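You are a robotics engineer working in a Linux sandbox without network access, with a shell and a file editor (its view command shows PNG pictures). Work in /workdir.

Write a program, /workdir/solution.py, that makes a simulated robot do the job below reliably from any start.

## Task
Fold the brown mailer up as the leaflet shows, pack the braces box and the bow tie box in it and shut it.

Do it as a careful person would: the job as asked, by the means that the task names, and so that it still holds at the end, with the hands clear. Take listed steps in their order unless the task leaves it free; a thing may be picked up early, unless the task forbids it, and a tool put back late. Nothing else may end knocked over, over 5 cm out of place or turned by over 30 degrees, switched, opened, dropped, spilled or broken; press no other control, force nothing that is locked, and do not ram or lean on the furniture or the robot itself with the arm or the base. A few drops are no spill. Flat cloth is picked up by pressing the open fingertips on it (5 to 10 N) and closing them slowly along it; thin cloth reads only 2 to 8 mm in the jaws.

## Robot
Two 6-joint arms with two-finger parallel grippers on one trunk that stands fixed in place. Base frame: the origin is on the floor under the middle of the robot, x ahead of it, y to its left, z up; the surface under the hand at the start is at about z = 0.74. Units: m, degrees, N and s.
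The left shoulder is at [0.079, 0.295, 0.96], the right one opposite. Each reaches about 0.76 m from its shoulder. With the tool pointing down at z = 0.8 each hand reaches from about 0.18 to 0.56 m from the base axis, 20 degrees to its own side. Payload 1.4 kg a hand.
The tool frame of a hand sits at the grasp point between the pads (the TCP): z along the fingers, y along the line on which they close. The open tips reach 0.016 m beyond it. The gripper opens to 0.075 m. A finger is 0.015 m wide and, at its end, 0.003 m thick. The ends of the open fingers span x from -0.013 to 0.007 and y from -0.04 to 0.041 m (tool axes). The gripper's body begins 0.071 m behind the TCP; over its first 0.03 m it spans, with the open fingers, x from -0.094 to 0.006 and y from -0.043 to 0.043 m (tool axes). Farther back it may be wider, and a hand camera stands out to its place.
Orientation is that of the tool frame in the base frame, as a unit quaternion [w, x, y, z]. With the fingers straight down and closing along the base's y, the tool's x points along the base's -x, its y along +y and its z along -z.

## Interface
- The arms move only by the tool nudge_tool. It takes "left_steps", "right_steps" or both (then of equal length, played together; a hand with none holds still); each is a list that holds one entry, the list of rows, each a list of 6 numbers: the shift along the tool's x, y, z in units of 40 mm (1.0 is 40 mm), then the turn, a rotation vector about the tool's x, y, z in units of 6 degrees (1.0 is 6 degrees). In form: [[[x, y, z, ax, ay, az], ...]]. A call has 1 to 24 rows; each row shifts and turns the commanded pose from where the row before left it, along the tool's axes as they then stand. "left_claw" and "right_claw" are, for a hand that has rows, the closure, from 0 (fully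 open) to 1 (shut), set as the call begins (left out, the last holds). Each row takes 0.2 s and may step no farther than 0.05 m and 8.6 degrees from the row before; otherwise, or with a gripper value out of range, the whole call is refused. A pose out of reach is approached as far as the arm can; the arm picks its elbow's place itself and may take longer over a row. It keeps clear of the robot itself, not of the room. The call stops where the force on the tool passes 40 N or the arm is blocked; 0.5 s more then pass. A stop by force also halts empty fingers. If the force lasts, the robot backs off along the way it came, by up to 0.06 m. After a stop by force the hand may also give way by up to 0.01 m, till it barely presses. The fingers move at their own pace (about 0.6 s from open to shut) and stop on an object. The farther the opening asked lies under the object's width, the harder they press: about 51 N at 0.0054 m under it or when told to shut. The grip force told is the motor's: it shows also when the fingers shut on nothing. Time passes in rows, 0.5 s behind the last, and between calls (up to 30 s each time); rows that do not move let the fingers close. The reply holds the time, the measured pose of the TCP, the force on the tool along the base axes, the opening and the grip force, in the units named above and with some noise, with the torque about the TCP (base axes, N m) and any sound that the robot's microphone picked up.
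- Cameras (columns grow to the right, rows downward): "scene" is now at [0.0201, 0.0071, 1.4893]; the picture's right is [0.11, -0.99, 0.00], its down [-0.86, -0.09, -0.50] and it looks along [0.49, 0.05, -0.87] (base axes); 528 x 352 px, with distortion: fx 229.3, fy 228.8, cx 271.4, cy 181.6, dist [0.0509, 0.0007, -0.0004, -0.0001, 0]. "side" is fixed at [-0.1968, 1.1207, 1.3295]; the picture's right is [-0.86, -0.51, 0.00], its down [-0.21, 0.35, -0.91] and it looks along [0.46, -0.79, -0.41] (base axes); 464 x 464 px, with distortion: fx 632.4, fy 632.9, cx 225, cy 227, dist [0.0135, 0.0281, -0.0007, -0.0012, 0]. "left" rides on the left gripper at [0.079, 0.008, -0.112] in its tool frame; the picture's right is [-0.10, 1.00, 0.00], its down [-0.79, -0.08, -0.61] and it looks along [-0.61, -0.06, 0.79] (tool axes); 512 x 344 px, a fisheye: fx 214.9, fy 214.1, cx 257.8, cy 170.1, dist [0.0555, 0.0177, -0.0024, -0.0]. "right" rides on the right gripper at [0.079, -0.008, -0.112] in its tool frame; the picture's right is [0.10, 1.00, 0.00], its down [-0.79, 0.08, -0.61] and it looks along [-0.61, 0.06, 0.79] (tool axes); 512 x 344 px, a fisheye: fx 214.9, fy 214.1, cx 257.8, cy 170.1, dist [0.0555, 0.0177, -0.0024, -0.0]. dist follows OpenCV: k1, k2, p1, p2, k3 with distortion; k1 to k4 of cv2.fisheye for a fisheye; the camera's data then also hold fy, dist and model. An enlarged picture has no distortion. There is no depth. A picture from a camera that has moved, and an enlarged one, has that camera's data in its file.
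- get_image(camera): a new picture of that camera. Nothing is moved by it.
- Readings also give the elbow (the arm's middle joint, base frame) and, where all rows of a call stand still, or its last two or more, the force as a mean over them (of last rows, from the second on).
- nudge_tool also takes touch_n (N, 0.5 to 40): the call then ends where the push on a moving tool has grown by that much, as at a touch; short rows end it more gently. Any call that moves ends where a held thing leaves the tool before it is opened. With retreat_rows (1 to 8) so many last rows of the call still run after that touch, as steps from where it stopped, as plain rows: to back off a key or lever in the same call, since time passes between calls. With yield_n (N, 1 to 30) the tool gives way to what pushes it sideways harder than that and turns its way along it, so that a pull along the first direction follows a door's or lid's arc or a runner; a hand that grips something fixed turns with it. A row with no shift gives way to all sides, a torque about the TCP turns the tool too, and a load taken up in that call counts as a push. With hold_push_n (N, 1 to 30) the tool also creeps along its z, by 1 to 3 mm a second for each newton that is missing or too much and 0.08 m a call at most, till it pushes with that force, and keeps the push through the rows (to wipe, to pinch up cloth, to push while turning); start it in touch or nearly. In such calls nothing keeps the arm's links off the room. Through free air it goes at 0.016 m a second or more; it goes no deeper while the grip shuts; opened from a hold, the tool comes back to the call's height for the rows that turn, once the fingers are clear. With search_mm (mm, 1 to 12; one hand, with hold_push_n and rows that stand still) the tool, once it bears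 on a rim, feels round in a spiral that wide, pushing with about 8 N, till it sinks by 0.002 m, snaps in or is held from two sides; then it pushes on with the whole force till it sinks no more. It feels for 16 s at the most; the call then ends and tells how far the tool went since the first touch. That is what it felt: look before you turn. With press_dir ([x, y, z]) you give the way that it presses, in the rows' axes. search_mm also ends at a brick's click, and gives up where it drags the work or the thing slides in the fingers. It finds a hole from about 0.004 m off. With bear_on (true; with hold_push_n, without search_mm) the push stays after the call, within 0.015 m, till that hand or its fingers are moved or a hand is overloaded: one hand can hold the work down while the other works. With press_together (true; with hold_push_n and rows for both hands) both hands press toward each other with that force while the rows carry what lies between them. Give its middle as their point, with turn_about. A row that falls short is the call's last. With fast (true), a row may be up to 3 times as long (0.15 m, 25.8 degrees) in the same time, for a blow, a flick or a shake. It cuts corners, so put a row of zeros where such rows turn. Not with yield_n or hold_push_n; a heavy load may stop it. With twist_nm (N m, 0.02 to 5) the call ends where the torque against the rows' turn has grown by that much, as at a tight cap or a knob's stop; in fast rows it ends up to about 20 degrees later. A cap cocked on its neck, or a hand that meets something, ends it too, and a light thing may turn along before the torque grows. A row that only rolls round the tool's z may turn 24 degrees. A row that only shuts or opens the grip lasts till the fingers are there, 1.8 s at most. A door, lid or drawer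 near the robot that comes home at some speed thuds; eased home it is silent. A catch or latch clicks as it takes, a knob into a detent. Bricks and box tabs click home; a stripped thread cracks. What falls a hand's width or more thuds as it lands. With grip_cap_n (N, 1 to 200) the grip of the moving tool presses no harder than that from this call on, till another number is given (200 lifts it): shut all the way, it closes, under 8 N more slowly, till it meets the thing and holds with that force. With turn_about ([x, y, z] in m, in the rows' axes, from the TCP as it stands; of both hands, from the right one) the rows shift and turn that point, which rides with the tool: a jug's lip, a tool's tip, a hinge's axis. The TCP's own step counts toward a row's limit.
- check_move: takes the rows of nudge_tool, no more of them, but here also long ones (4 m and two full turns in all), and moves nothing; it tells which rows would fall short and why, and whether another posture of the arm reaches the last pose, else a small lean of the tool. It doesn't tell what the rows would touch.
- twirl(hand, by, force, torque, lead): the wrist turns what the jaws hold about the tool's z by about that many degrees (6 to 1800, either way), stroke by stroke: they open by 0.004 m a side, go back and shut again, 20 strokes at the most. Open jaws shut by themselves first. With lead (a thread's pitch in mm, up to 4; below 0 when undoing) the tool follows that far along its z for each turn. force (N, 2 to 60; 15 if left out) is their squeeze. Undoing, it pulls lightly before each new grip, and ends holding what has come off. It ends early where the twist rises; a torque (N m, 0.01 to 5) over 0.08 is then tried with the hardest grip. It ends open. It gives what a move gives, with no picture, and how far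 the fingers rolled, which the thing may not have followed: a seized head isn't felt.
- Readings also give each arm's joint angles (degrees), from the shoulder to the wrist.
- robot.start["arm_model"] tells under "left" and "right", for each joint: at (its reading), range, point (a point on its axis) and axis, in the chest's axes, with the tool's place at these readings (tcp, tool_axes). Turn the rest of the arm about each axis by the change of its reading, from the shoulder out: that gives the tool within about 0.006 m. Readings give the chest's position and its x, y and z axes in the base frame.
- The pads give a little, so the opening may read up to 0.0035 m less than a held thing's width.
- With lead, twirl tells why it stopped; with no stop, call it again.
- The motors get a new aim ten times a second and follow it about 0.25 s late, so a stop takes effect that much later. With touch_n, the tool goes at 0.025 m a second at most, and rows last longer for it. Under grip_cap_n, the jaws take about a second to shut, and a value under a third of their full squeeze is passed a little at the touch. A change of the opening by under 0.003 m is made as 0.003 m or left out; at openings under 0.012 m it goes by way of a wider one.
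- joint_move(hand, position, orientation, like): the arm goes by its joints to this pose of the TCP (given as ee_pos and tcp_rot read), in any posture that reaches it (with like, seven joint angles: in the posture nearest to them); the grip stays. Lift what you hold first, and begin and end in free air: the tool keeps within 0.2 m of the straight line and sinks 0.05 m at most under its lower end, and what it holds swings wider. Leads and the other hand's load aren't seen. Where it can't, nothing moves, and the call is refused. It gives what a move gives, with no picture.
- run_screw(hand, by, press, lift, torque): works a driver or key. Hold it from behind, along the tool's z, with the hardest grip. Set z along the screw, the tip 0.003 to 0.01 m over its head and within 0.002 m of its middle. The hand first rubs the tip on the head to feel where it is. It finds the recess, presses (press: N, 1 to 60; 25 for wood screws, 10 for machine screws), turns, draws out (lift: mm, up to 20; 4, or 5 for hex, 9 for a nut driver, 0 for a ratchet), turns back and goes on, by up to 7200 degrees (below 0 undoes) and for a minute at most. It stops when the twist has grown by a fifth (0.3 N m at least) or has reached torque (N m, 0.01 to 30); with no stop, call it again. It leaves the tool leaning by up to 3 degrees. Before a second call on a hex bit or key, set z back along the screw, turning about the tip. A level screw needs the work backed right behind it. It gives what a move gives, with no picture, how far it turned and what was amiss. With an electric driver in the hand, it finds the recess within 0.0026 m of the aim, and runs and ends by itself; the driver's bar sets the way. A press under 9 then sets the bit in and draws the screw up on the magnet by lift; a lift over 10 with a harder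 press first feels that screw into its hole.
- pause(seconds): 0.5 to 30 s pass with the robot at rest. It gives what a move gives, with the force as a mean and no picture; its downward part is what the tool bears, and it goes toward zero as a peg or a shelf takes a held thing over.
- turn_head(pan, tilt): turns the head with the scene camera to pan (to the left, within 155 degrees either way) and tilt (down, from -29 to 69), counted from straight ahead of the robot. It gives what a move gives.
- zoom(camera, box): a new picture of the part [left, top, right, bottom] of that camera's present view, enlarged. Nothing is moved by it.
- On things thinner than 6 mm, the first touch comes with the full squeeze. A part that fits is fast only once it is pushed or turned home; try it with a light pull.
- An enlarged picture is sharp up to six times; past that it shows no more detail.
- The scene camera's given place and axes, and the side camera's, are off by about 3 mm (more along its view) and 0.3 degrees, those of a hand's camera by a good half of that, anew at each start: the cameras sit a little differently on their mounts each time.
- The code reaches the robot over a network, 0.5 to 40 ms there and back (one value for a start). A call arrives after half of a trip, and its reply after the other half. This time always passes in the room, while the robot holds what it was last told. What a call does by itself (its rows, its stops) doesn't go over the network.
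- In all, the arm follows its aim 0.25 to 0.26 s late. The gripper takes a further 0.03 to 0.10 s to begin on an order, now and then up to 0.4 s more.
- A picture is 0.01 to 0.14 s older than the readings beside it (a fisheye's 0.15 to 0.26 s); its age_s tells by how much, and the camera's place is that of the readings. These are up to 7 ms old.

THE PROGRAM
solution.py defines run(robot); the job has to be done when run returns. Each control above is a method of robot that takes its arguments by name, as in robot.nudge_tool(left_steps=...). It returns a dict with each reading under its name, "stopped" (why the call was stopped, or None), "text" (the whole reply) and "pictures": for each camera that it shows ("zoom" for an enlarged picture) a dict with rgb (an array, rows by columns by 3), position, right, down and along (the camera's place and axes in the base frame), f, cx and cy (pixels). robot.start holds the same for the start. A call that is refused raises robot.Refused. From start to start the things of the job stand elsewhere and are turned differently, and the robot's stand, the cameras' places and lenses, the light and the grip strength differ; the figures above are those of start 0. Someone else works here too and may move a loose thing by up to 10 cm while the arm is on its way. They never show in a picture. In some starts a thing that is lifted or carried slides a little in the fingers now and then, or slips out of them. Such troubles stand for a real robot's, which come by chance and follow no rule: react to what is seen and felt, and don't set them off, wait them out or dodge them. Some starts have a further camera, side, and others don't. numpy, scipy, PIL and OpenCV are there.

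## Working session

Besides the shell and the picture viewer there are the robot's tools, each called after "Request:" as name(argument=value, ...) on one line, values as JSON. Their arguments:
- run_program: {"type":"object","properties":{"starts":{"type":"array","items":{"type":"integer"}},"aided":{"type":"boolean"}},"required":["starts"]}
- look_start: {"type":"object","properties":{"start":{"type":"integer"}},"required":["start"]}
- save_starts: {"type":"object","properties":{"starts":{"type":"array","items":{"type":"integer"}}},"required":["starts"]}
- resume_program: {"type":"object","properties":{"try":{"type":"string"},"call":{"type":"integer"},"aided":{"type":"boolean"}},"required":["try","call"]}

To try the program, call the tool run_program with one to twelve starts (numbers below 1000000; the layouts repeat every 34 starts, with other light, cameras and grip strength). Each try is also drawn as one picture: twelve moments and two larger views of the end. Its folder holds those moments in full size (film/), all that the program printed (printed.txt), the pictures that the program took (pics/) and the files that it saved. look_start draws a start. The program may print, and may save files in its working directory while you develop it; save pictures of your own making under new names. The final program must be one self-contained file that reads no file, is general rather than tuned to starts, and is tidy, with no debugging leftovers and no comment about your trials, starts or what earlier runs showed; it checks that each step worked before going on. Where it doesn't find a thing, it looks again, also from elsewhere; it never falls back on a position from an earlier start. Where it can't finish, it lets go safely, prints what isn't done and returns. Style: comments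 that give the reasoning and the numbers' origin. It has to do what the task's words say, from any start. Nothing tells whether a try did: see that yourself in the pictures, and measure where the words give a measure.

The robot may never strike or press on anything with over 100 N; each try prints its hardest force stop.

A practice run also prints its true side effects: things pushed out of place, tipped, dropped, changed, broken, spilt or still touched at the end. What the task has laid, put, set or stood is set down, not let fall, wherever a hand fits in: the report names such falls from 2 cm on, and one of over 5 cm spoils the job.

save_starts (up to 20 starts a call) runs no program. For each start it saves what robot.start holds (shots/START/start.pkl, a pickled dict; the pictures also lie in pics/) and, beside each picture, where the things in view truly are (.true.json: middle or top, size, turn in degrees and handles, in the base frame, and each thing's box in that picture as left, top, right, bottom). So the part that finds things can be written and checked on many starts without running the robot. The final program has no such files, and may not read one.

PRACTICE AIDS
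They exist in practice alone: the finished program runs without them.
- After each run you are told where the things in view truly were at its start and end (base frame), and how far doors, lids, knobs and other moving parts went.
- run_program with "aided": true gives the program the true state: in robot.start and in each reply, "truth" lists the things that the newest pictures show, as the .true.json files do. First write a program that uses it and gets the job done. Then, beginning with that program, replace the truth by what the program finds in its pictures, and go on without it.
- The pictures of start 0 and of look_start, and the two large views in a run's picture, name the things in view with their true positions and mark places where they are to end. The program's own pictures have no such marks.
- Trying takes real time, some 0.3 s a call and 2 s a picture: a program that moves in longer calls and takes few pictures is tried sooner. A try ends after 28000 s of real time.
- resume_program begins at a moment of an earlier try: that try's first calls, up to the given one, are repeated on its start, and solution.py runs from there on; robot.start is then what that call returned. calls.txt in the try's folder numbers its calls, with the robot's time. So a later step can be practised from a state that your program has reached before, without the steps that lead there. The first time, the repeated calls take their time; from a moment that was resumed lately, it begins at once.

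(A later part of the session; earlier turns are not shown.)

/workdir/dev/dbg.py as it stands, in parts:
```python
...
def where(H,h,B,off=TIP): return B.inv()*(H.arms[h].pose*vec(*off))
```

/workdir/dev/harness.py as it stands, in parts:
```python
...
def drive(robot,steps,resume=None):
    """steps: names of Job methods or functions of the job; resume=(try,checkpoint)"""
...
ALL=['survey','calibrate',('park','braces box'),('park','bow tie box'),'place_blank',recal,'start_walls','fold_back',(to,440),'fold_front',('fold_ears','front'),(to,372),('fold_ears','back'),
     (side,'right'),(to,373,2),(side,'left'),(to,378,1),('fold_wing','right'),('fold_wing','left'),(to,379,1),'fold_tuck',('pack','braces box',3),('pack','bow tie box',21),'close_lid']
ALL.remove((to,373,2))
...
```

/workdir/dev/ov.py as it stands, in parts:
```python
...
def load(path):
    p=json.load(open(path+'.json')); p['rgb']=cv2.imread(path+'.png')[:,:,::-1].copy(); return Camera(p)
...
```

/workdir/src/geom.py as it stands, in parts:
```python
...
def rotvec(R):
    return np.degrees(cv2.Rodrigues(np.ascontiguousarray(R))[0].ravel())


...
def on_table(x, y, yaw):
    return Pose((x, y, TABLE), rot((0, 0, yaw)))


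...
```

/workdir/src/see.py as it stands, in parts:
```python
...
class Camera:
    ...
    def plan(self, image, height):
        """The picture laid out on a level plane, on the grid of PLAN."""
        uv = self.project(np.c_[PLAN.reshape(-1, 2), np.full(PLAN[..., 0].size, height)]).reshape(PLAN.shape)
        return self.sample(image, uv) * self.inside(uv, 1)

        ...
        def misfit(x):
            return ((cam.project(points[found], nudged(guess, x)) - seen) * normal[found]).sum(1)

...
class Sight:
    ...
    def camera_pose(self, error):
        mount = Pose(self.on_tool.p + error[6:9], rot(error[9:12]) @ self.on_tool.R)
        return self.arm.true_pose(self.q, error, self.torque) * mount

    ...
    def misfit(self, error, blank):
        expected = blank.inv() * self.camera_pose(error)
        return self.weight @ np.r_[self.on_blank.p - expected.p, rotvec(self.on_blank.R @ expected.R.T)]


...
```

```bash
cd /workdir; cat runs/078_start0/log.txt | cut -c1-170; echo; cat runs/078_start1/log.txt | cut -c1-170
```

```text
  track [ 466.4  101.3 -152.1] [463,97,0 y-152 t0] 
  goods braces box 0.92 [ 432.8 -340.6  740. ] 78
  goods bow tie box 0.69 [445.8 487.2 740. ] 111
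  near 252.0 far 768.0
== survey call 7 t 3
  track [ 466.6  101.  -152.1] [463,97,0 y-152 t0] 
  sights [8, 8]
  cal 0.76 [461.2  95.7 740. ] -152.2853552916096 [463,97,0 y-152 t0] 
== calibrate call 61 t 47
  goods braces box 0.82 [ 424.7 -342.3  740. ] 78
  gap 51.5
  goods braces box 0.93 [ 430.4 -381.8  740. ] 1
== park_bracesbox call 74 t 63
== park_bowtiebox call 74 t 63
   ~~ 78 nudge_tool [-44. -34.   1.] 31.0 place_blank:227/slide:183
   ~~ 79 nudge_tool [-15.  -9.   0.] 8.0 place_blank:227/slide:183
  track [ 402.3   52.4 -113.4] [404,54,1 y-113 t0] 
   ~~ 88 nudge_tool [-34. -48.   0.] 24.0 place_blank:227/slide:183
  track [367.8   5.1 -88.6] [369,5,1 y-88 t0] 
== place_blank call 93 t 92
  track [367.4   5.  -88.6] [369,5,1 y-88 t0] 
  sights [8, 8]
  cal 1.08 [367.8   4.9 740. ] -88.36143417007574 [369,5,1 y-88 t0] 
== recal call 147 t 137
  hold [33.9  0.4 -3.1] [-1.8 -1.  26.6]
  lifted [215.9   0.   -2.6] [369,6,0 y-88 t0] ro=5 rt=6 ri=5 lo=0 lt=-0 li=0
  lifted [215.4   0.   -2.6] [369,6,0 y-88 t0] ro=6 rt=5 ri=5 lo=0 lt=-0 li=0
  pinched 2.2 [369,5,0 y-88 t0] ro=10 rt=12 ri=13 lo=0 lt=-0 li=0
  hold [-126.6   -1.9   -7.5] [ 0.8 -2.3 23.4]
  cocked [370,0,0 y-88 t0] ro=3 rt=55 ri=14 lo=0 lt=-0 li=0
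  hold [ -1.2 -79.2  -2.7] [ 0.7 -1.9 26.9]
   ~~ 178 nudge_tool [-31.   0.  51.] 0.0 start_walls:105/start_wall:91
  tipped [339,1,52 y-89 t63] F=63 B=-0 lid=-0 ro=3 rt=32 ri=2
   ~~ 182 nudge_tool [ 27.   0. -28.] 0.0 start_walls:105/start_wall:95
   ~~ 185 nudge_tool [  5.  -1. -24.] 1.0 start_walls:105/start_wall:97
  set [370,1,1 y-88 t0] F=26 B=0 lid=0 ro=4 rt=31 ri=2
   ~~ 186 nudge_tool [-5.  4.  0.] -3.0 start_walls:106/start_wall:86
  hold [-1.4 71.7 -4.1] [ 0.4 -1.  27.1]
   ~~ 191 nudge_tool [29.  0. 52.] 0.0 start_walls:106/start_wall:91
  tipped [394,5,52 y-91 t61] F=27 B=60 lid=1 ro=11 rt=29 ri=1
   ~~ 194 nudge_tool [-24.   0. -28.] 0.0 start_walls:106/start_wall:95
   ~~ 197 nudge_tool [ -5.   0. -23.] 1.0 start_walls:106/start_wall:97
  set [366,5,2 y-90 t1] F=27 B=25 lid=0 ro=0 rt=34 ri=3
   ~~ 198 nudge_tool [-1.  2. 10.] -1.0 start_walls:107/let_go_side:73
   ~~ 199 nudge_tool [ -1.  -1. -12.] 0.0 start_walls:107/let_go_side:74
  free [364,6,0 y-91 t0] F=27 B=25
== start_walls call 202 t 246
  hold [150.3 -12.7  -2.8] [-2.4  0.  27.5]
   ~~ 211 nudge_tool [-5.  0. -1.] 2.0 fold_back:130
  bent [359,6,0 y-89 t0] B=146 lid=2 lw=0 rw=-1 rbe=-22 ro=-0
  track [357.    5.3 -89.9] [360,6,0 y-90 t0] 
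  set [360,6,0 y-90 t0] F=27 B=85 lid=1 lw=0 rw=-1 rbe=-8
== fold_back call 219 t 290
   ~~ 223 nudge_tool [0. 6. 1.] 1.0 carry_blank:111/pinch_side:59
  pinched 2.2 [360,13,1 y-90 t1] ro=3 rt=29 ri=2 lo=0 lt=-0 li=0
   ~~ 225 nudge_tool [84. -5.  0.] 0.0 carry_blank:114
  track [443.2   7.  -89.8] [444,8,0 y-90 t0] 
== to_440 call 231 t 304
  hold [15.3 16.4 -8.2] [ 2.2  2.  24.5]
  bent [444,8,0 y-90 t0] F=147 lfe=-23 rfe=-28
  track [446.4   6.4 -89.9] [445,8,0 y-90 t0] 
  set [445,8,0 y-90 t0] F=87 B=83 lid=1 lfe=-10 rfe=-14
== fold_front call 248 t 344
  hold [26.6 21.8 -8.8] [ 0.6  3.2 24.9]
  bent [445,8,0 y-90 t0] lfe=144 F=80 B=83
  hold [27.5 23.6 -6.2] [-1.2 -0.9 25.1]
  bent [446,8,0 y-90 t0] rfe=146 F=78 B=83
  pushed [446,8,0 y-90 t0] F=92 B=83
  track [447.9   6.  -89.7] [447,8,0 y-90 t0] 
  set [447,8,0 y-90 t0] F=88 B=83 lfe=85 rfe=86 lbe=-8 rbe=-8 lw=0 rw=-1
== fold_ears_front call 282 t 420
   ~~ 287 nudge_tool [1. 4. 1.] 1.0 carry_blank:111/pinch_side:59
  pinched 2.2 [447,14,1 y-89 t0] ro=3 rt=30 ri=2 lo=0 lt=-0 li=0
   ~~ 289 nudge_tool [-74.  -6.   0.] -1.0 carry_blank:114
  track [373.5   5.5 -89.8] [373,8,0 y-90 t0] 
== to_372 call 295 t 436
  hold [26.  23.9 -6.3] [ 0.3  2.8 25.1]
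  bent [373,8,0 y-90 t0] lbe=142 F=88 B=72
  hold [27.9 25.1 -4.3] [ 1.8 -1.8 25. ]
  bent [373,8,0 y-90 t0] rbe=135 F=88 B=70
  pushed [373,8,0 y-90 t0] F=88 B=92
  track [374.2   6.5 -89.9] [374,8,0 y-90 t0] 
  set [374,8,0 y-90 t0] F=88 B=85 lfe=85 rfe=86 lbe=84 rbe=80 lw=0 rw=-1
== fold_ears_back call 330 t 513
  hold [37.5 21.2 -7.9] [-1.9  1.7 26.7]
  pinched 2.2 [374,8,0 y-90 t0] ro=6 rt=30 ri=-1 lo=1 lt=-0 li=0
  raised [375,8,1 y-89 t0] ro=74 rt=21 ri=-2 rfe=88 rbe=86 F=87 B=82
  let go [375,8,0 y-89 t0] ro=39 rt=27 ri=1 rfe=86 rbe=80 F=87 B=82
  rolled [375,8,0 y-89 t0] ro=89 rt=70 ri=87 rfe=89 rbe=89 F=87 B=81
  squeezed 13 9.0 [88.8  1.6 27.7] ro=90.0 rt=68.8 ri=111.2
  dragged 9.4 [89.   2.8 15.1] ro=90.0 rt=70.5 ri=109.6
  squeezed 18 9.0 [88.8 -0.1 26.6] ro=90.1 rt=67.3 ri=112.6
  dragged 9.4 [89.5  0.7 14.3] ro=90.0 rt=70.0 ri=110.1
  squeezed 10 8.6 [88.6  0.4 26.1] ro=90.1 rt=66.6 ri=113.3
  dragged 8.6 [91.2 -1.1 18. ] ro=90.3 rt=67.4 ri=112.6
  squeezed 25 8.6 [88.5  0.1 26.2] ro=90.1 rt=65.9 ri=114.0
  dragged 9.0 [91.1 -1.8 14.5] ro=90.1 rt=67.4 ri=112.6
STOPPED side_right the right wall's tabs did not click home ['side:51']

  track [509.6 -87.   58.6] [502,-87,0 y58 t0] 
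  goods braces box 0.83 [ 575.5 -457.7  740. ] 62
  goods bow tie box 0.74 [425.3 412.6 740. ] 111
  near 304.0 far 740.0
== survey call 7 t 2
  track [509.6 -87.1  58.6] [502,-87,0 y58 t0] 
  sights [8, 8]
  cal 104.19 [508.4 -77.  740. ] 60.80364205873004 [502,-87,0 y58 t0] 
== calibrate call 61 t 48
== park_bracesbox call 61 t 48
== park_bowtiebox call 61 t 48
   ~~ 65 nudge_tool [-34. -11.   0.] -42.0 place_blank:227/slide:183
   ~~ 66 nudge_tool [-15.   0.   1.] -12.0 place_blank:227/slide:183
  track [459.2 -89.8   6.5] [452,-98,1 y4 t0] 
   ~~ 75 nudge_tool [-47.  25.  -1.] -47.0 place_blank:227/slide:183
   ~~ 76 nudge_tool [-23.  20.   0.] -21.0 place_blank:227/slide:183
  track [387.3 -48.8 -61.4] [382,-53,1 y-64 t0] 
   ~~ 85 nudge_tool [-7. 51.  0.] -30.0 place_blank:227/slide:183
  track [377.2   2.7 -91.8] [374,-1,1 y-94 t0] 
== place_blank call 90 t 94
  track [377.2   2.9 -91.8] [374,-1,1 y-94 t0] 
  sights [8, 8]
  cal 74.88 [378.5   4.7 740. ] -92.26381834253755 [374,-1,1 y-94 t0] 
== recal call 144 t 140
  hold [31.9 -4.2 -3.7] [-0.5 -1.1 23.7]
  lifted [218.    0.   -0.9] [374,-1,0 y-94 t0] ro=6 rt=6 ri=6 lo=0 lt=0 li=-0
  lifted [218.3   0.   -0.9] [374,-1,0 y-94 t0] ro=6 rt=6 ri=6 lo=0 lt=0 li=-0
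   >> 158 stopped in row 2 (left hand): the force on the tool passed its limit a []
  pinched 2.1 [375,1,0 y-94 t0] ro=6 rt=14 ri=15 lo=0 lt=0 li=-0
  hold [-126.    -6.8   -8.4] [ 2.5 -4.4 22.9]
  cocked [376,-1,0 y-95 t0] ro=4 rt=56 ri=13 lo=0 lt=0 li=-0
  hold [ -2.1 -83.5  -3.4] [ 0.5 -2.6 24.2]
   ~~ 175 nudge_tool [-44.   2.  63.] 3.0 start_walls:105/start_wall:91
  tipped [330,3,64 y-91 t63] F=-1 B=-1 lid=-0 ro=-3 rt=36 ri=8
   ~~ 179 nudge_tool [ 36.  -3. -30.] -3.0 start_walls:105/start_wall:95
   ~~ 182 nudge_tool [  6.   0. -31.] 0.0 start_walls:105/start_wall:97
  set [373,0,1 y-94 t0] F=-1 B=0 lid=0 ro=-0 rt=32 ri=6
  hold [-3.5 68.  -6.2] [ 0.5 -1.2 26.1]
   ~~ 188 nudge_tool [31. -2. 52.] 0.0 start_walls:106/start_wall:91
  tipped [403,-2,52 y-94 t63] F=-1 B=62 lid=0 ro=5 rt=28 ri=5
   ~~ 191 nudge_tool [-25.   1. -27.] 0.0 start_walls:106/start_wall:95
   ~~ 194 nudge_tool [ -3.   2. -24.] -1.0 start_walls:106/start_wall:97
  set [374,1,2 y-95 t1] F=-1 B=26 lid=0 ro=0 rt=32 ri=5
  free [374,1,1 y-95 t0] F=-1 B=26
== start_walls call 199 t 251
  hold [145.5  -8.5   0.5] [ 1.   2.  28.6]
  bent [376,1,0 y-95 t0] B=155 lid=4 lw=0 rw=0 rbe=-56 ro=-0
  track [ 355.1    9.5 -100.5] [376,0,0 y-95 t0] 
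  set [376,0,0 y-95 t0] F=0 B=93 lid=1 lw=0 rw=2 rbe=-29
== fold_back call 216 t 296
   >> 219 stopped in row 3 (right hand): the force on the tool passed its limit  []
   ~~ 220 nudge_tool [1. 5. 0.] -1.0 carry_blank:111/pinch_side:59
   ~~ 221 nudge_tool [5. 1. 4.] -1.0 carry_blank:111/pinch_side:60
  pinched 2.1 [382,6,4 y-97 t3] ro=0 rt=28 ri=5 lo=-0 lt=0 li=-0
   ~~ 222 nudge_tool [79.  0. -1.] 11.0 carry_blank:114
  track [463.   14.6 -83.8] [460,6,1 y-86 t0] 
   >> 232 stopped in row 6 (right hand): the force on the tool passed its limit  []
  pinched 2.1 [463,9,2 y-87 t1] ro=0 rt=29 ri=5 lo=0 lt=0 li=-0
   ~~ 235 nudge_tool [-22. -11.  -1.] -5.0 carry_blank:114
  track [445.4   5.6 -90.2] [441,-3,1 y-92 t0] 
== to_440 call 241 t 327
  hold [15.8 17.8 -3.4] [-6.1 -3.  33. ]
  bent [443,-2,0 y-92 t0] F=0 lfe=0 rfe=1
  track [447.7   6.2 -90.2] [443,-2,0 y-92 t0] 
  set [443,-2,0 y-92 t0] F=0 B=88 lid=0 lfe=0 rfe=1
== fold_front call 258 t 367
  hold [26.6 23.4 -3.3] [-4.2 -0.3 34.3]
  bent [445,-2,0 y-92 t0] lfe=0 F=0 B=88
  hold [24.5 20.1 -9. ] [ 1.1 -1.1 23.9]
  bent [446,-2,0 y-92 t0] rfe=1 F=0 B=88
  pushed [446,-2,0 y-92 t0] F=0 B=88
  track [451.9   6.2 -90.2] [447,-2,0 y-92 t0] 
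  set [447,-2,0 y-92 t0] F=0 B=88 lfe=0 rfe=1 lbe=-28 rbe=-29 lw=0 rw=1
== fold_ears_front call 292 t 444
   >> 296 stopped in row 4 (right hand): the force on the tool passed its limit  []
  pinched 2.1 [449,1,1 y-93 t1] ro=1 rt=29 ri=4 lo=0 lt=0 li=-0
   ~~ 299 nudge_tool [-75.  -2.   0.] 0.0 carry_blank:114
  track [379.2   3.9 -90.5] [374,-2,1 y-93 t0] 
== to_372 call 305 t 460
  hold [27.6 23.7 -5.2] [-3.8 -1.  31.4]
  bent [374,-2,0 y-93 t0] lbe=140 F=0 B=78
  hold [24.3 20.2 -6.9] [ 1.5 -3.5 24.8]
STOPPED fold_ears_back it found no way there; nothing moved ['fold_ears:197', 'fold_ear:171', 'approach:153', 'jump:130', 'call:118', 'f:20', 'call:67']
```

```bash
cd /workdir && cat runs/078_start2/log.txt | grep -vE "^==|lifted|goods|track|~~.*(slide|start_wall:9|carry_blank:114)" | cut -c1-140 | head -42; echo; cat runs/078_start3/log.txt | grep -vE "^==|lifted|goods|track|~~.*(slide|start_wall:9|carry_blank:114)" | cut -c1-140
```

```text
  near 292.0 far 812.0
  sights [8, 8]
  cal 0.72 [ 444.9 -145.7  740. ] -82.21565742257245 [448,-141,0 y-82 t0] 
  gap 53.699999999999996
  sights [8, 8]
  cal 0.88 [377.2   1.  740. ] -89.95925691280331 [379,6,1 y-89 t0] 
  hold [31.8 -2.6 -3.9] [-0.6  1.3 27.2]
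  pinched 2.1 [379,5,0 y-89 t0] ro=9 rt=12 ri=14 lo=0 lt=-0 li=0
  hold [-127.6   -4.6   -5.7] [ 2.3 -3.  22.5]
  cocked [381,2,0 y-90 t0] ro=2 rt=58 ri=12 lo=0 lt=-0 li=0
  hold [ -2.6 -82.3  -3.1] [ 0.1 -0.5 26.5]
  tipped [326,4,61 y-87 t62] F=-0 B=-1 lid=0 ro=-6 rt=41 ri=6
  set [381,2,1 y-90 t0] F=-0 B=-0 lid=0 ro=1 rt=34 ri=2
  hold [-4.3 69.4 -4.5] [-0.7  0.3 26.2]
  tipped [408,4,52 y-91 t62] F=-0 B=62 lid=0 ro=6 rt=32 ri=2
  set [379,5,1 y-91 t1] F=-0 B=26 lid=0 ro=-0 rt=35 ri=3
   ~~ 198 nudge_tool [0. 0. 4.] 0.0 start_walls:107/let_go_side:73
   ~~ 199 nudge_tool [ 0.  0. -4.] 0.0 start_walls:107/let_go_side:74
  free [379,5,1 y-91 t0] F=-0 B=26
  hold [149.3 -11.9  -1.6] [-1.1  0.4 26.7]
  bent [376,6,0 y-90 t0] B=149 lid=2 lw=0 rw=-1 rbe=-31 ro=-0
  set [375,6,0 y-90 t0] F=0 B=88 lid=1 lw=0 rw=-1 rbe=-14
  pinched 2.1 [376,9,1 y-90 t1] ro=2 rt=31 ri=1 lo=0 lt=-0 li=0
  hold [15.7 16.9 -7.7] [ 1.6  2.5 24.9]
  bent [442,8,0 y-89 t0] F=0 lfe=1 rfe=1
  set [442,8,0 y-89 t0] F=0 B=87 lid=1 lfe=1 rfe=1
  hold [26.5 22.8 -7.5] [-0.5  1.2 23.6]
  bent [442,8,0 y-89 t0] lfe=1 F=0 B=87
  hold [24.9 22.5 -7.3] [ 0.3 -1.6 25.7]
  bent [443,8,0 y-89 t0] rfe=1 F=0 B=87
  pushed [443,8,0 y-89 t0] F=0 B=87
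  set [444,8,0 y-89 t0] F=0 B=87 lfe=1 rfe=1 lbe=-14 rbe=-14 lw=0 rw=-1
  pinched 2.1 [444,12,1 y-90 t1] ro=2 rt=31 ri=2 lo=0 lt=-0 li=0
  hold [26.9 23.3 -6.2] [-0.9  2.  24.9]
  bent [374,9,0 y-90 t0] lbe=143 F=0 B=73
  hold [25.6 23.8 -5.4] [ 0.6 -1.8 25.1]
  bent [375,9,0 y-90 t0] rbe=141 F=0 B=71
  pushed [375,10,0 y-90 t0] F=0 B=92
  set [376,9,0 y-90 t0] F=0 B=88 lfe=1 rfe=1 lbe=84 rbe=83 lw=0 rw=-1
  hold [33.8 17.5 -7.4] [ 0.1 -0.7 25.6]
  pinched 2.1 [376,9,0 y-90 t0] ro=5 rt=32 ri=-1 lo=0 lt=-0 li=0
  raised [376,9,1 y-89 t0] ro=73 rt=23 ri=-2 rfe=1 rbe=87 F=0 B=86

  near 200.0 far 712.0
  sights [8, 8]
  cal 0.92 [396.6   2.1 740. ] -142.4980867484862 [405,4,0 y-142 t0] 
  gap 51.7
  gap 53.8
  sights [8, 8]
  cal 1.09 [375.6   0.6 740. ] -90.1133735470991 [384,2,1 y-90 t0] 
  hold [30.7 -2.2 -3.4] [ 0.  -1.  27.4]
   >> 174 stopped in row 2 (left hand): the force on the tool passed its limit a []
  pinched 2.0 [385,3,0 y-89 t0] ro=10 rt=13 ri=12 lo=0 lt=-0 li=0
   ~~ 180 nudge_tool [ 2. -5.  0.] 0.0 start_walls:104/cock_side:65/hold:15
  hold [-126.7   -5.9   -9.2] [ 0.5 -1.5 22.9]
  cocked [383,-1,0 y-88 t0] ro=4 rt=57 ri=11 lo=0 lt=-0 li=0
  hold [ -2.4 -81.6  -2.9] [ 0.6 -0.7 27.2]
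  tipped [352,2,51 y-90 t63] F=63 B=-0 lid=0 ro=2 rt=33 ri=3
  set [387,4,1 y-90 t1] F=26 B=-0 lid=-0 ro=4 rt=31 ri=2
   ~~ 199 nudge_tool [-6. -1.  0.] -3.0 start_walls:106/start_wall:86
  hold [-5.  68.3 -4.5] [ 0.3  0.  26.7]
  tipped [409,2,52 y-93 t60] F=27 B=60 lid=1 ro=13 rt=29 ri=0
  set [379,5,2 y-92 t1] F=27 B=25 lid=0 ro=3 rt=32 ri=2
   ~~ 211 nudge_tool [ 1.  1. 11.] -1.0 start_walls:107/let_go_side:73
   ~~ 212 nudge_tool [ -2.   0. -10.] 0.0 start_walls:107/let_go_side:74
  free [378,6,0 y-93 t0] F=27 B=25
  hold [150.8 -13.   -1.9] [ 4.8  0.5 26.2]
   ~~ 224 nudge_tool [-7.  1. -1.] 2.0 fold_back:130
  bent [370,4,0 y-90 t0] B=141 lid=9 lw=0 rw=0 rbe=-10 ro=-0
  set [370,4,0 y-91 t0] F=27 B=82 lid=1 lw=0 rw=0 rbe=-1
   ~~ 236 nudge_tool [1. 5. 0.] 1.0 carry_blank:111/pinch_side:59
  pinched 2.1 [371,10,2 y-90 t1] ro=2 rt=30 ri=2 lo=0 lt=-0 li=0
  hold [13.7 14.2 -9.3] [ 1.1  0.7 23.6]
  bent [450,8,0 y-89 t0] F=145 lfe=-16 rfe=-24
  set [451,8,0 y-89 t0] F=86 B=81 lid=1 lfe=-6 rfe=-11
  hold [23.8 20.3 -7.8] [ 1.6  2.  24.1]
  bent [451,8,0 y-89 t0] lfe=142 F=79 B=81
  hold [26.2 21.2 -8.7] [ 0.4 -0.4 24.8]
  bent [452,8,0 y-89 t0] rfe=148 F=77 B=81
  pushed [452,8,0 y-89 t0] F=92 B=81
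  set [453,8,0 y-89 t0] F=86 B=80 lfe=84 rfe=87 lbe=-1 rbe=-1 lw=0 rw=0
  pinched 2.0 [453,14,2 y-89 t1] ro=2 rt=31 ri=2 lo=0 lt=-0 li=0
  hold [24.3 22.3 -6. ] [ 2.   2.9 24.5]
  bent [377,7,0 y-89 t0] lbe=141 F=86 B=69
  hold [26.2 22.8 -5.9] [ 0.9 -1.9 25.1]
  bent [378,7,0 y-89 t0] rbe=137 F=86 B=69
  pushed [378,7,0 y-89 t0] F=86 B=92
  set [379,7,0 y-89 t0] F=86 B=82 lfe=84 rfe=87 lbe=83 rbe=81 lw=0 rw=0
  hold [34.  19.5 -5.5] [ 1.7 -2.2 21.5]
   >> 352 stopped in row 1 (left hand): the force on the tool passed its limit a []
  pinched 2.0 [382,6,1 y-90 t0] ro=6 rt=30 ri=0 lo=0 lt=-0 li=0
  raised [383,5,2 y-89 t1] ro=74 rt=20 ri=-2 rfe=87 rbe=86 F=86 B=80
  let go [382,6,0 y-90 t0] ro=39 rt=26 ri=0 rfe=87 rbe=81 F=86 B=79
  rolled [382,7,0 y-90 t0] ro=89 rt=63 ri=94 rfe=89 rbe=89 F=86 B=80
  squeezed 13 8.8 [89.9 -0.9 27.5] ro=90.2 rt=64.3 ri=115.5
  dragged 9.0 [89.8  1.7 17.9] ro=90.2 rt=65.3 ri=114.6
   ~~ 374 nudge_tool [-2. -4.  1.] 0.0 lock_side:254
  squeezed 18 8.5 [93.6 -2.8 24.9] ro=90.2 rt=63.7 ri=116.1
  dragged 8.5 [93.4 -4.4 14.8] ro=90.3 rt=65.0 ri=114.8
  squeezed 10 8.9 [93.8 -4.9 25.9] ro=90.3 rt=63.0 ri=116.7
   ~~ 383 nudge_tool [ 1.  2. -4.] 0.0 lock_side:252
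  dragged 9.0 [94. -4. 14.] ro=90.3 rt=64.1 ri=115.7
  squeezed 25 8.6 [94.6 -4.  25.9] ro=90.2 rt=63.8 ri=116.0
   ~~ 388 nudge_tool [-2.  1. -5.] 1.0 lock_side:252
  dragged 8.5 [96.7 -8.1 12.3] ro=90.4 rt=65.3 ri=114.5
   ~~ 389 nudge_tool [ 1. -3.  3.] 1.0 lock_side:254
STOPPED side_right the right wall's tabs did not click home ['side:51']
```

```bash
cd /workdir && ls runs/078_start2/pics | sed 's/^[0-9]*_//' | sort | uniq -c; ls runs/078_start2/pics | grep zoom.png | tr '\n' ' '; cat dev/ov.py dev/mont.py; grep -E "rolled|squeezed|dragged" runs/078_start2/log.txt runs/067_start33/log.txt | cut -c1-150; python3 - <<'E'
import json,glob
t=json.load(open('/workdir/shots/2/pics/000_scene.true.json'))
t=t if isinstance(t,list) else t['things']
print([x['name'] for x in t]); print(t[0]); print(t[5])
E
```

```text
     20 left.json
     20 left.png
     18 right.json
     18 right.png
     11 scene.json
     11 scene.png
      2 side.json
      2 side.png
     30 zoom.json
     30 zoom.png
005_zoom.png 066_zoom.png 095_zoom.png 105_zoom.png 163_zoom.png 206_zoom.png 220_zoom.png 243_zoom.png 250_zoom.png 263_zoom.png 275_zoom.png 281_zoom.png 282_zoom.png 319_zoom.png 320_zoom.png 334_zoom.png 371_zoom.png 372_zoom.png 412_zoom.png 466_zoom.png 477_zoom.png 490_zoom.png 499_zoom.png 513_zoom.png 522_zoom.png 533_zoom.png 543_zoom.png 559_zoom.png 574_zoom.png 581_zoom.png import sys,json,pickle; sys.path[:0]=['/workdir/src','/workdir/dev']
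from fold import *
def load(path):
    p=json.load(open(path+'.json')); p['rgb']=cv2.imread(path+'.png')[:,:,::-1].copy(); return Camera(p)
def wire(cam,folds,box,k=2,col=(0,255,0),im=None):
    if im is None: im=cv2.resize((255*(cam.rgb[:,:,::-1]/255.)**0.7).astype(np.uint8),None,fx=k,fy=k,interpolation=cv2.INTER_CUBIC)
    for s in mailer_shape(folds):
        uv=cam.project(box*s[len(s)//2:]); cv2.polylines(im,[(((uv+.5)*k-.5)*16).astype(np.int32)],True,col,1,cv2.LINE_AA,4)
    return im
if __name__=='__main__':
    n,j=pickle.load(open('/workdir/runs/071_start33/ck_fold_wing_left.pkl','rb'))
    cam=load('/workdir/runs/071_start33/pics/461_zoom'); cam.pose=j.scene_error*cam.pose
    print(j.folds,j.scene_error.p)
    a=wire(cam,j.folds,on_table(387.5,-6,-89)); b=cv2.resize(((cam.looks_like['mailer']-cam.table+1)*127).astype(np.uint8),None,fx=2,fy=2)
    cv2.imwrite('/workdir/v/m.png',np.hstack([a[:,150:-150],cv2.cvtColor(b,cv2.COLOR_GRAY2BGR)[:,150:-150]]))
import sys,glob,cv2,numpy as np,os
# usage: mont.py out cols scale pattern...   (patterns relative to newest run unless they hold a /)
out,cols,sc=sys.argv[1],int(sys.argv[2]),float(sys.argv[3])
run=sorted(glob.glob('/workdir/runs/*'),key=lambda d:int(os.path.basename(d).split('_')[0]))[-1]
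fs=[]
for p in sys.argv[4:]: fs+=sorted(glob.glob(p if p.startswith(('/','runs')) else run+'/'+p))
ims=[]; os.path.exists("/workdir/v/"+out+".png") and os.remove("/workdir/v/"+out+".png")
for f in fs:
    im=cv2.imread(f); W,H=int(528*sc),int(354*sc); k=min(W/im.shape[1],H/im.shape[0]); im=cv2.resize(im,None,fx=k,fy=k,interpolation=cv2.INTER_CUBIC if k>1 else cv2.INTER_AREA)
    if os.environ.get('G'): im=(255*(im/255.)**float(os.environ['G'])).astype(np.uint8)
    c=np.zeros((H,W,3),np.uint8); c[:im.shape[0],:im.shape[1]]=im[:H,:W]
    cv2.putText(c,(os.path.basename(os.path.dirname(f))+' ' if os.environ.get('D') else '')+os.path.basename(f)[:-4],(4,14),0,0.45,(0,255,255),1); ims.append(c)
while len(ims)%cols: ims.append(np.zeros_like(ims[0]))
cv2.imwrite('/workdir/v/'+out+'.png',np.vstack([np.hstack(ims[i:i+cols]) for i in range(0,len(ims),cols)])); print(run,len(fs))
runs/078_start2/log.txt:  rolled [376,9,0 y-89 t0] ro=90 rt=99 ri=56 rfe=1 rbe=90 F=0 B=86
runs/078_start2/log.txt:  squeezed 13 9.0 [90.6  0.3 27.9] ro=89.9 rt=70.3 ri=109.8
runs/078_start2/log.txt:  dragged 9.299999999999999 [91.   1.8 16.4] ro=90.3 rt=80.2 ri=100.2
runs/078_start2/log.txt:  rolled [391,2,0 y-92 t0] lo=90 lt=99 li=57 lfe=0 lbe=90 F=0 B=88
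runs/078_start2/log.txt:  squeezed 13 13.299999999999999 [86.7  3.1 28.6] lo=89.3 lt=73.0 li=99.7
runs/078_start2/log.txt:  dragged 13.799999999999999 [86.4  4.8 15.5] lo=89.4 lt=71.6 li=102.3
runs/078_start2/log.txt:  squeezed 18 9.2 [92.4 -0.2 26.2] lo=89.8 lt=73.5 li=106.7
runs/078_start2/log.txt:  dragged 9.2 [92.8 -2.3 14.2] lo=90.3 lt=80.3 li=100.1
['brown mailer', 'braces box', 'brown mailer inside', 'bow tie box', 'brown mailer right inner wall', 'brown mailer right front ear', 'brown mailer right wall top', 'brown mailer left inner wall', 'brown mailer right outer wall']
{'name': 'brown mailer', 'centre': [0.448, -0.141, 0.741], 'size': [0.186, 0.113, 0.003], 'yaw': -82.0, 'tilt': 0, 'foot_top_z': [0.74, 0.743], 'box': [261, 166, 322, 207]}
{'name': 'brown mailer right front ear', 'centre': [0.38, -0.268, 0.741], 'handles': [[0.387, -0.286, 0.741]], 'moves': 'turns', 'axis': [-0.99, -0.15, 0.0], 'pivot': [0.375, -0.243, 0.741], 'now': -0.0, 'shut_open': [90.0, 0.0], 'box': [322, 190, 341, 207]}
```

```bash
cd /workdir && ls runs/078_start0/pics | grep zoom.png | tr '\n' ' '; D=1 G=0.7 python3 dev/mont.py m 3 1.0 runs/078_start0/pics/{2[12]*,26*,30*,35*}_zoom.png runs/078_start2/pics/{533,490}_zoom.png
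```

```text
005_zoom.png 066_zoom.png 095_zoom.png 105_zoom.png 163_zoom.png 206_zoom.png 220_zoom.png 243_zoom.png 250_zoom.png 263_zoom.png 274_zoom.png 281_zoom.png 282_zoom.png 318_zoom.png 319_zoom.png 333_zoom.png 370_zoom.png 371_zoom.png /workdir/runs/078_start3 4
```

View /workdir/v/m.png

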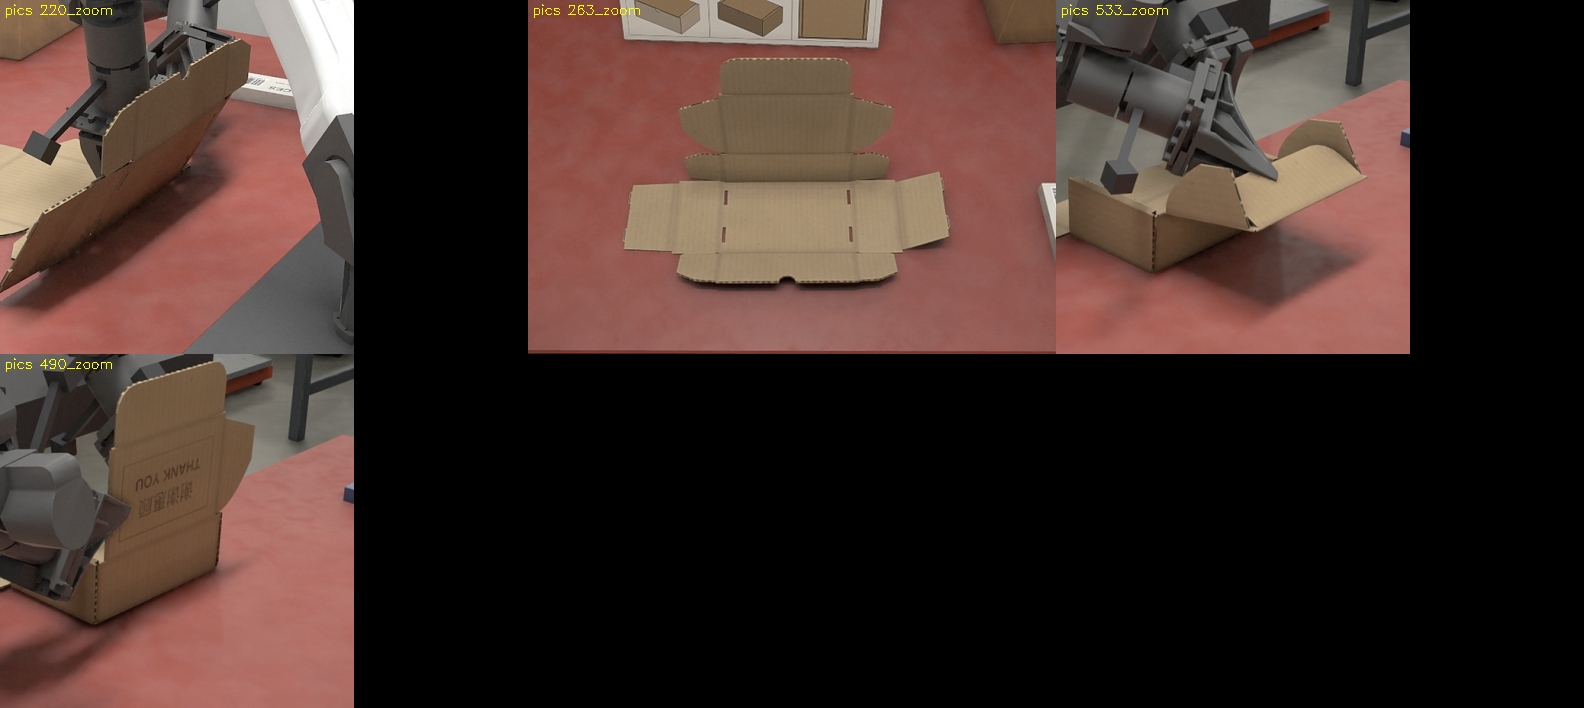

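```bash
cd /workdir && python3 - <<'E'
import cv2,numpy as np
fs=['runs/078_start0/pics/281_zoom.png','runs/078_start0/pics/318_zoom.png','runs/078_start0/pics/370_zoom.png','runs/078_start2/pics/499_zoom.png','runs/078_start2/pics/543_zoom.png']
import glob
fs+=[sorted(glob.glob('runs/075_start33/pics/*_zoom.png'))[-1]]
ims=[cv2.resize(cv2.imread(f)[20:320,94:434],None,fx=1.5,fy=1.5,interpolation=cv2.INTER_CUBIC) for f in fs]
cv2.imwrite('v/m.png',np.vstack([np.hstack(ims[:3]),np.hstack(ims[3:])]))
E
```

```text
(no output)
```

View /workdir/v/m.png

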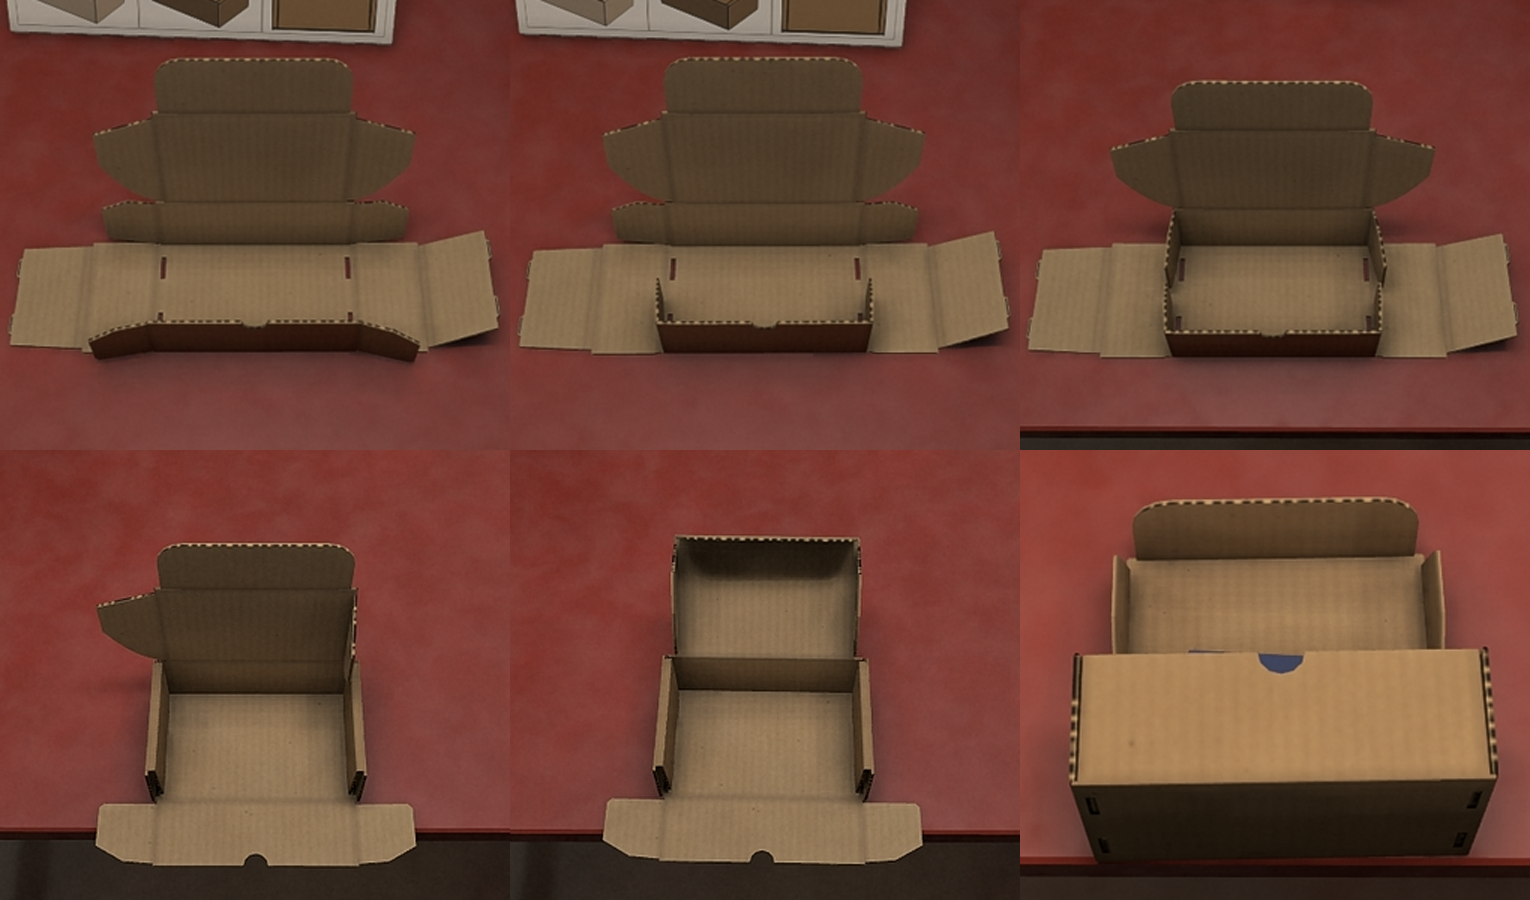

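```bash
cd /workdir && cat > dev/c6.py <<'E'
import sys,pickle,os; sys.path[:0]=['/workdir/src','/workdir/dev']
os.chdir('/tmp')
from pack import *
np.set_printoptions(precision=1,suppress=True,linewidth=200)
n,j=pickle.load(open('/workdir/runs/078_start1/ck_calibrate.pkl','rb'))
for s in j.series[0][0]:
    e=on_table(502,-87,58).inv()*s.camera_pose(ERROR_MEAN)
    print(s.arm.name,s.q,s.on_blank.p-e.p,rotvec(s.on_blank.R@e.R.T),np.linalg.norm(s.misfit(s.arm.error,j.box)).round(1))
import json
for k in range(34):
    st=pickle.load(open(f'/workdir/shots/{k}/start.pkl','rb')); cam=Camera(st['pictures']['scene'])
    free=cam.plan(np.maximum(cam.table,cam.looks_like['mailer']),TABLE)>0.5
    free=cv2.morphologyEx(free.astype(np.uint8),cv2.MORPH_OPEN,np.ones((5,5))); x,y=PLAN.transpose(2,0,1)
    print((k,int(np.percentile(np.where(free,x,1000).min(0)[abs(y[0])<400],20)),int(np.percentile(np.where(cam.plan(cam.table,TABLE)>.5,x,0).max(0)[abs(y[0])<260],10))),end=' ')
E
python3 dev/c6.py
```

```text
left [  54.4   47.2   80.5   41.   122.6 -108.6] [ 10.  -15.9 -12.5] [ 4.4 -1.8 -1.2] 2.2
left [ 39.5  49.5  73.2  21.7  95.2 -82. ] [  9.3 -14.2  -9.9] [ 4.  -0.8 -1.1] 2.0
left [ 48.   34.9  99.3  11.9  99.6 -74.9] [  9.5 -15.8  -8.1] [ 4.2 -1.5 -1.1] 1.1
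left [ 51.8  51.3  67.5  42.  119.5 -33.1] [ 13.7 -16.4  -0.3] [ 4.4 -1.7 -1. ] 1.0
left [28.  51.7 67.2 42.  59.1 32.9] [ 13.2 -13.1  -1.2] [ 3.8  0.4 -1.2] 1.2
left [31.7 35.2 99.2 11.8 78.7 75. ] [ 15.2 -13.1  -7.3] [ 4.5  0.  -1.1] 2.3
left [41.9 46.5 78.6 19.  84.3 83.3] [ 17.5 -11.9  -8.1] [ 4.2 -0.8 -1.3] 2.1
left [ 25.5  47.7  80.2  40.7  55.9 108.7] [ 12.8 -12.2 -10. ] [ 3.6  1.  -1.1] 1.6
right [ 26.5  15.5 129.2   0.1  87.3 -92.3] [-5.2 12.5  8.3] [-1.9 -5.  -1.1] 22.7
right [ 39.5  44.2  86.2  55.8 123.8 -78.9] [-10.8  16.6  -3.4] [-2.1 -5.6 -2. ] 20.1
right [ 40.3  67.3  42.3  77.6 123.7 -77.9] [-14.8  15.6  -5.6] [-2.  -5.5 -2.1] 26.4
right [ 23.2  47.8  67.3  65.3  89.9 -17.1] [ -1.7  12.5 -10.4] [-2.7 -4.3 -2.1] 12.2
right [ 3.2 43.  89.2 52.8 55.  81.8] [-8.2  8.1  0.1] [-3.4 -2.7 -2. ] 24.3
right [13.6 74.6 28.3 75.9 54.7 94. ] [-7.1  5.7 47. ] [ -9.2 -10.2  -1.7] 84.5
right [ 20.3  55.5  52.6  71.3  89.5 100.1] [ -6.6  11.4 -10.2] [-2.2 -3.  -2. ] 66.5
right [ 32.3  23.2 118.5   5.3 101.7 108.5] [-1.9  9.8 13.1] [-1.7 -5.5 -1.2] 13.3
(0, 196, 427) (1, 204, 744) (2, 192, 812) (3, 196, 396) (4, 188, 419) (5, 196, 510) (6, 196, 300) (7, 196, 724) (8, 192, 379) (9, 188, 328) (10, 192, 772) (11, 216, 488) (12, 188, 653) (13, 196, 447) (14, 292, 728) (15, 196, 676) (16, 196, 343) (17, 196, 408) (18, 200, 688) (19, 196, 640) (20, 196, 371) (21, 204, 487) (22, 200, 664) (23, 192, 324) (24, 196, 395) (25, 204, 464) (26, 204, 500) (27, 200, 380) (28, 200, 736) (29, 216, 704) (30, 204, 312) (31, 196, 772) (32, 206, 748) (33, 200, 469) 
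```

```bash
cd /workdir && cat > dev/c6.py <<'E'
import sys,pickle,os; sys.path[:0]=['/workdir/src','/workdir/dev']
from pack import *
for k in range(34):
    st=pickle.load(open(f'/workdir/shots/{k}/start.pkl','rb')); 
    cam=Camera(st['pictures']['side']); c2=Camera(st['pictures']['scene'])
    op=lambda m:cv2.morphologyEx(m.astype(np.uint8),cv2.MORPH_OPEN,np.ones((3,3)))>0
    t=op(cam.plan(cam.table*(cam.green_red<.6),TABLE)>.6); t2=op(c2.plan(c2.table*(c2.green_red<.6),TABLE)>.6); x,y=PLAN.transpose(2,0,1)
    near=np.percentile(np.where(t,x,1000).min(0)[abs(y[0])<400],20)
    w=op(c2.plan(c2.looks_like['braces box'],TABLE)>.5)&(x>600)&(abs(y)<400)
    n,lab,stt,_=cv2.connectedComponentsWithStats(cv2.morphologyEx(w.astype(np.uint8),cv2.MORPH_CLOSE,np.ones((5,5))))
    b=1+stt[1:,4].argmax() if n>1 else 0; m=lab==b
    print((k,int(near),int(x[m].min()),int(y[m&(x<x[m].min()+40)].min()),int(y[m&(x<x[m].min()+40)].max())),end=' ')
E
python3 dev/c6.py
```

```text
(0, 256, 624, -396, -352) (1, 288, 736, -276, -104) (2, 300, 816, -200, 232) (3, 224, 716, -208, 88) (4, 208, 604, -396, -344) (5, 252, 704, -96, 112) (6, 252, 604, 180, 396) (7, 256, 728, -228, 204) (8, 248, 636, -396, -352) (9, 160, 604, -396, -344) (10, 300, 772, -60, 368) (11, 296, 632, -396, -348) (12, 200, 696, -248, 184) (13, 248, 696, -196, 156) (14, 292, 720, 92, 228) (15, 252, 680, 52, 260) (16, 204, 604, -396, -164) (17, 248, 604, -396, -336) (18, 244, 684, 28, 216) (19, 212, 640, -120, 164) (20, 308, 604, -396, -220) (21, 304, 764, -360, 72) (22, 200, 668, -304, 140) (23, 204, 604, -396, -312) (24, 208, 700, -192, 164) (25, 248, 624, 352, 396) (26, 252, 652, -396, -352) (27, 276, 604, 104, 396) (28, 256, 740, -184, 252) (29, 304, 700, 44, 204) (30, 244, 660, 128, 344) (31, 244, 776, -320, 116) (32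, 248, 752, -244, 188) (33, 256, 604, 332, 396) 
```

```bash
cd /workdir && cat dev/drypatch.py; cp solution.py /tmp/sol_keep.py; cat > solution.py <<'E'
import sys; sys.path.insert(0,'/workdir/dev')
from harness import *
X=float(os.environ.get('X',375))
def put(j,x): j.box=on_table(x,0,-90); j.near=200; j.far=800
def run(robot): drive(robot,['rest',(put,X),'start_walls','fold_back',(put,440),'fold_front',('fold_ears','front'),(put,X),('fold_ears','back'),(side,'right'),(side,'left'),('fold_wing','right'),('fold_wing','left'),'fold_tuck','close_lid'])
E
for X in 375 400 420; do echo "--- $X"; X=$X CM=0 python3 dev/dry.py 33 | grep -vE "^[a-z_:0-9/]* \{'JUMP [a-z ]*/[a-z]*': [0-9]*\}" | cut -c1-150; done
```

```text
import os
from fold import *
def patch(Job):
    Job.track=lambda s,*a,**k:None
    def cal(s): s.box=on_table(float(os.environ.get('X',355)),0,-90)
    for k in ('survey','calibrate','place_blank'): setattr(Job,k,cal)
    Job.park=lambda s,n:None
    Arm.give=lambda s,q,f:0*q
    Job.find_goods=lambda s,*a:True
    Job.holds=lambda s,*a:True
    Job.hand_view=lambda s,h:type('S',(),{'cam':None})
--- 375
--- 400
--- 420Traceback (most recent call last):
  File "/workdir/dev/dry.py", line 64, in <module>
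    runpy.run_path('/workdir/solution.py')['run'](Dry()); print('dry ok')
    ~~~~~~~~~~~~~~~~~~~~~~~~~~~~~~~~~~~~~~~~~~~~~^^^^^^^
  File "/workdir/solution.py", line 5, in run
    def run(robot): drive(robot,['rest',(put,X),'start_walls','fold_back',(put,440),'fold_front',('fold_ears','front'),(put,X),('fold_ears','back'),(side,'right'),(side,'left'),('fold_wing','right'),('fold_wing','left'),'fold_tuck','close_lid'])
                    ~~~~~^^^^^^^^^^^^^^^^^^^^^^^^^^^^^^^^^^^^^^^^^^^^^^^^^^^^^^^^^^^^^^^^^^^^^^^^^^^^^^^^^^^^^^^^^^^^^^^^^^^^^^^^^^^^^^^^^^^^^^^^^^^^^^^^^^^^^^^^^^^^^^^^^^^^^^^^^^^^^^^^^^^^^^^^^^^^^^^^^^^^^^^^^^^^^^^^^^^^^^^^^^^^^^^^^^^^^^^^^^^^
  File "/workdir/dev/harness.py", line 25, in drive
    j.hands.robot=None; w=j.wide; j.wide=slim(w); pickle.dump((r.n,j),open(f'ck_{name}.pkl','wb')); j.hands.robot=r; j.wide=w
                          ^^^^^^
AttributeError: 'Packer' object has no attribute 'wide'. Did you mean: 'slide'?
Traceback (most recent call last):
  File "/workdir/dev/dry.py", line 64, in <module>
    runpy.run_path('/workdir/solution.py')['run'](Dry()); print('dry ok')
    ~~~~~~~~~~~~~~~~~~~~~~~~~~~~~~~~~~~~~~~~~~~~~^^^^^^^
  File "/workdir/solution.py", line 5, in run
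    def run(robot): drive(robot,['rest',(put,X),'start_walls','fold_back',(put,440),'fold_front',('fold_ears','front'),(put,X),('fold_ears','back'),(side,'right'),(side,'left'),('fold_wing','right'),('fold_wing','left'),'fold_tuck','close_lid'])
                    ~~~~~^^^^^^^^^^^^^^^^^^^^^^^^^^^^^^^^^^^^^^^^^^^^^^^^^^^^^^^^^^^^^^^^^^^^^^^^^^^^^^^^^^^^^^^^^^^^^^^^^^^^^^^^^^^^^^^^^^^^^^^^^^^^^^^^^^^^^^^^^^^^^^^^^^^^^^^^^^^^^^^^^^^^^^^^^^^^^^^^^^^^^^^^^^^^^^^^^^^^^^^^^^^^^^^^^^^^^^^^^^^^
  File "/workdir/dev/harness.py", line 25, in drive
    j.hands.robot=None; w=j.wide; j.wide=slim(w); pickle.dump((r.n,j),open(f'ck_{name}.pkl','wb')); j.hands.robot=r; j.wide=w
                          ^^^^^^
AttributeError: 'Packer' object has no attribute 'wide'. Did you mean: 'slide'?
Traceback (most recent call last):
  File "/workdir/dev/dry.py", line 64, in <module>
    runpy.run_path('/workdir/solution.py')['run'](Dry()); print('dry ok')
    ~~~~~~~~~~~~~~~~~~~~~~~~~~~~~~~~~~~~~~~~~~~~~^^^^^^^
  File "/workdir/solution.py", line 5, in run
    def run(robot): drive(robot,['rest',(put,X),'start_walls','fold_back',(put,440),'fold_front',('fold_ears','front'),(put,X),('fold_ears','back'),(side,'right'),(side,'left'),('fold_wing','right'),('fold_wing','left'),'fold_tuck','close_lid'])
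                    ~~~~~^^^^^^^^^^^^^^^^^^^^^^^^^^^^^^^^^^^^^^^^^^^^^^^^^^^^^^^^^^^^^^^^^^^^^^^^^^^^^^^^^^^^^^^^^^^^^^^^^^^^^^^^^^^^^^^^^^^^^^^^^^^^^^^^^^^^^^^^^^^^^^^^^^^^^^^^^^^^^^^^^^^^^^^^^^^^^^^^^^^^^^^^^^^^^^^^^^^^^^^^^^^^^^^^^^^^^^^^^^^^
  File "/workdir/dev/harness.py", line 25, in drive
    j.hands.robot=None; w=j.wide; j.wide=slim(w); pickle.dump((r.n,j),open(f'ck_{name}.pkl','wb')); j.hands.robot=r; j.wide=w
                          ^^^^^^
AttributeError: 'Packer' object has no attribute 'wide'. Did you mean: 'slide'?
```

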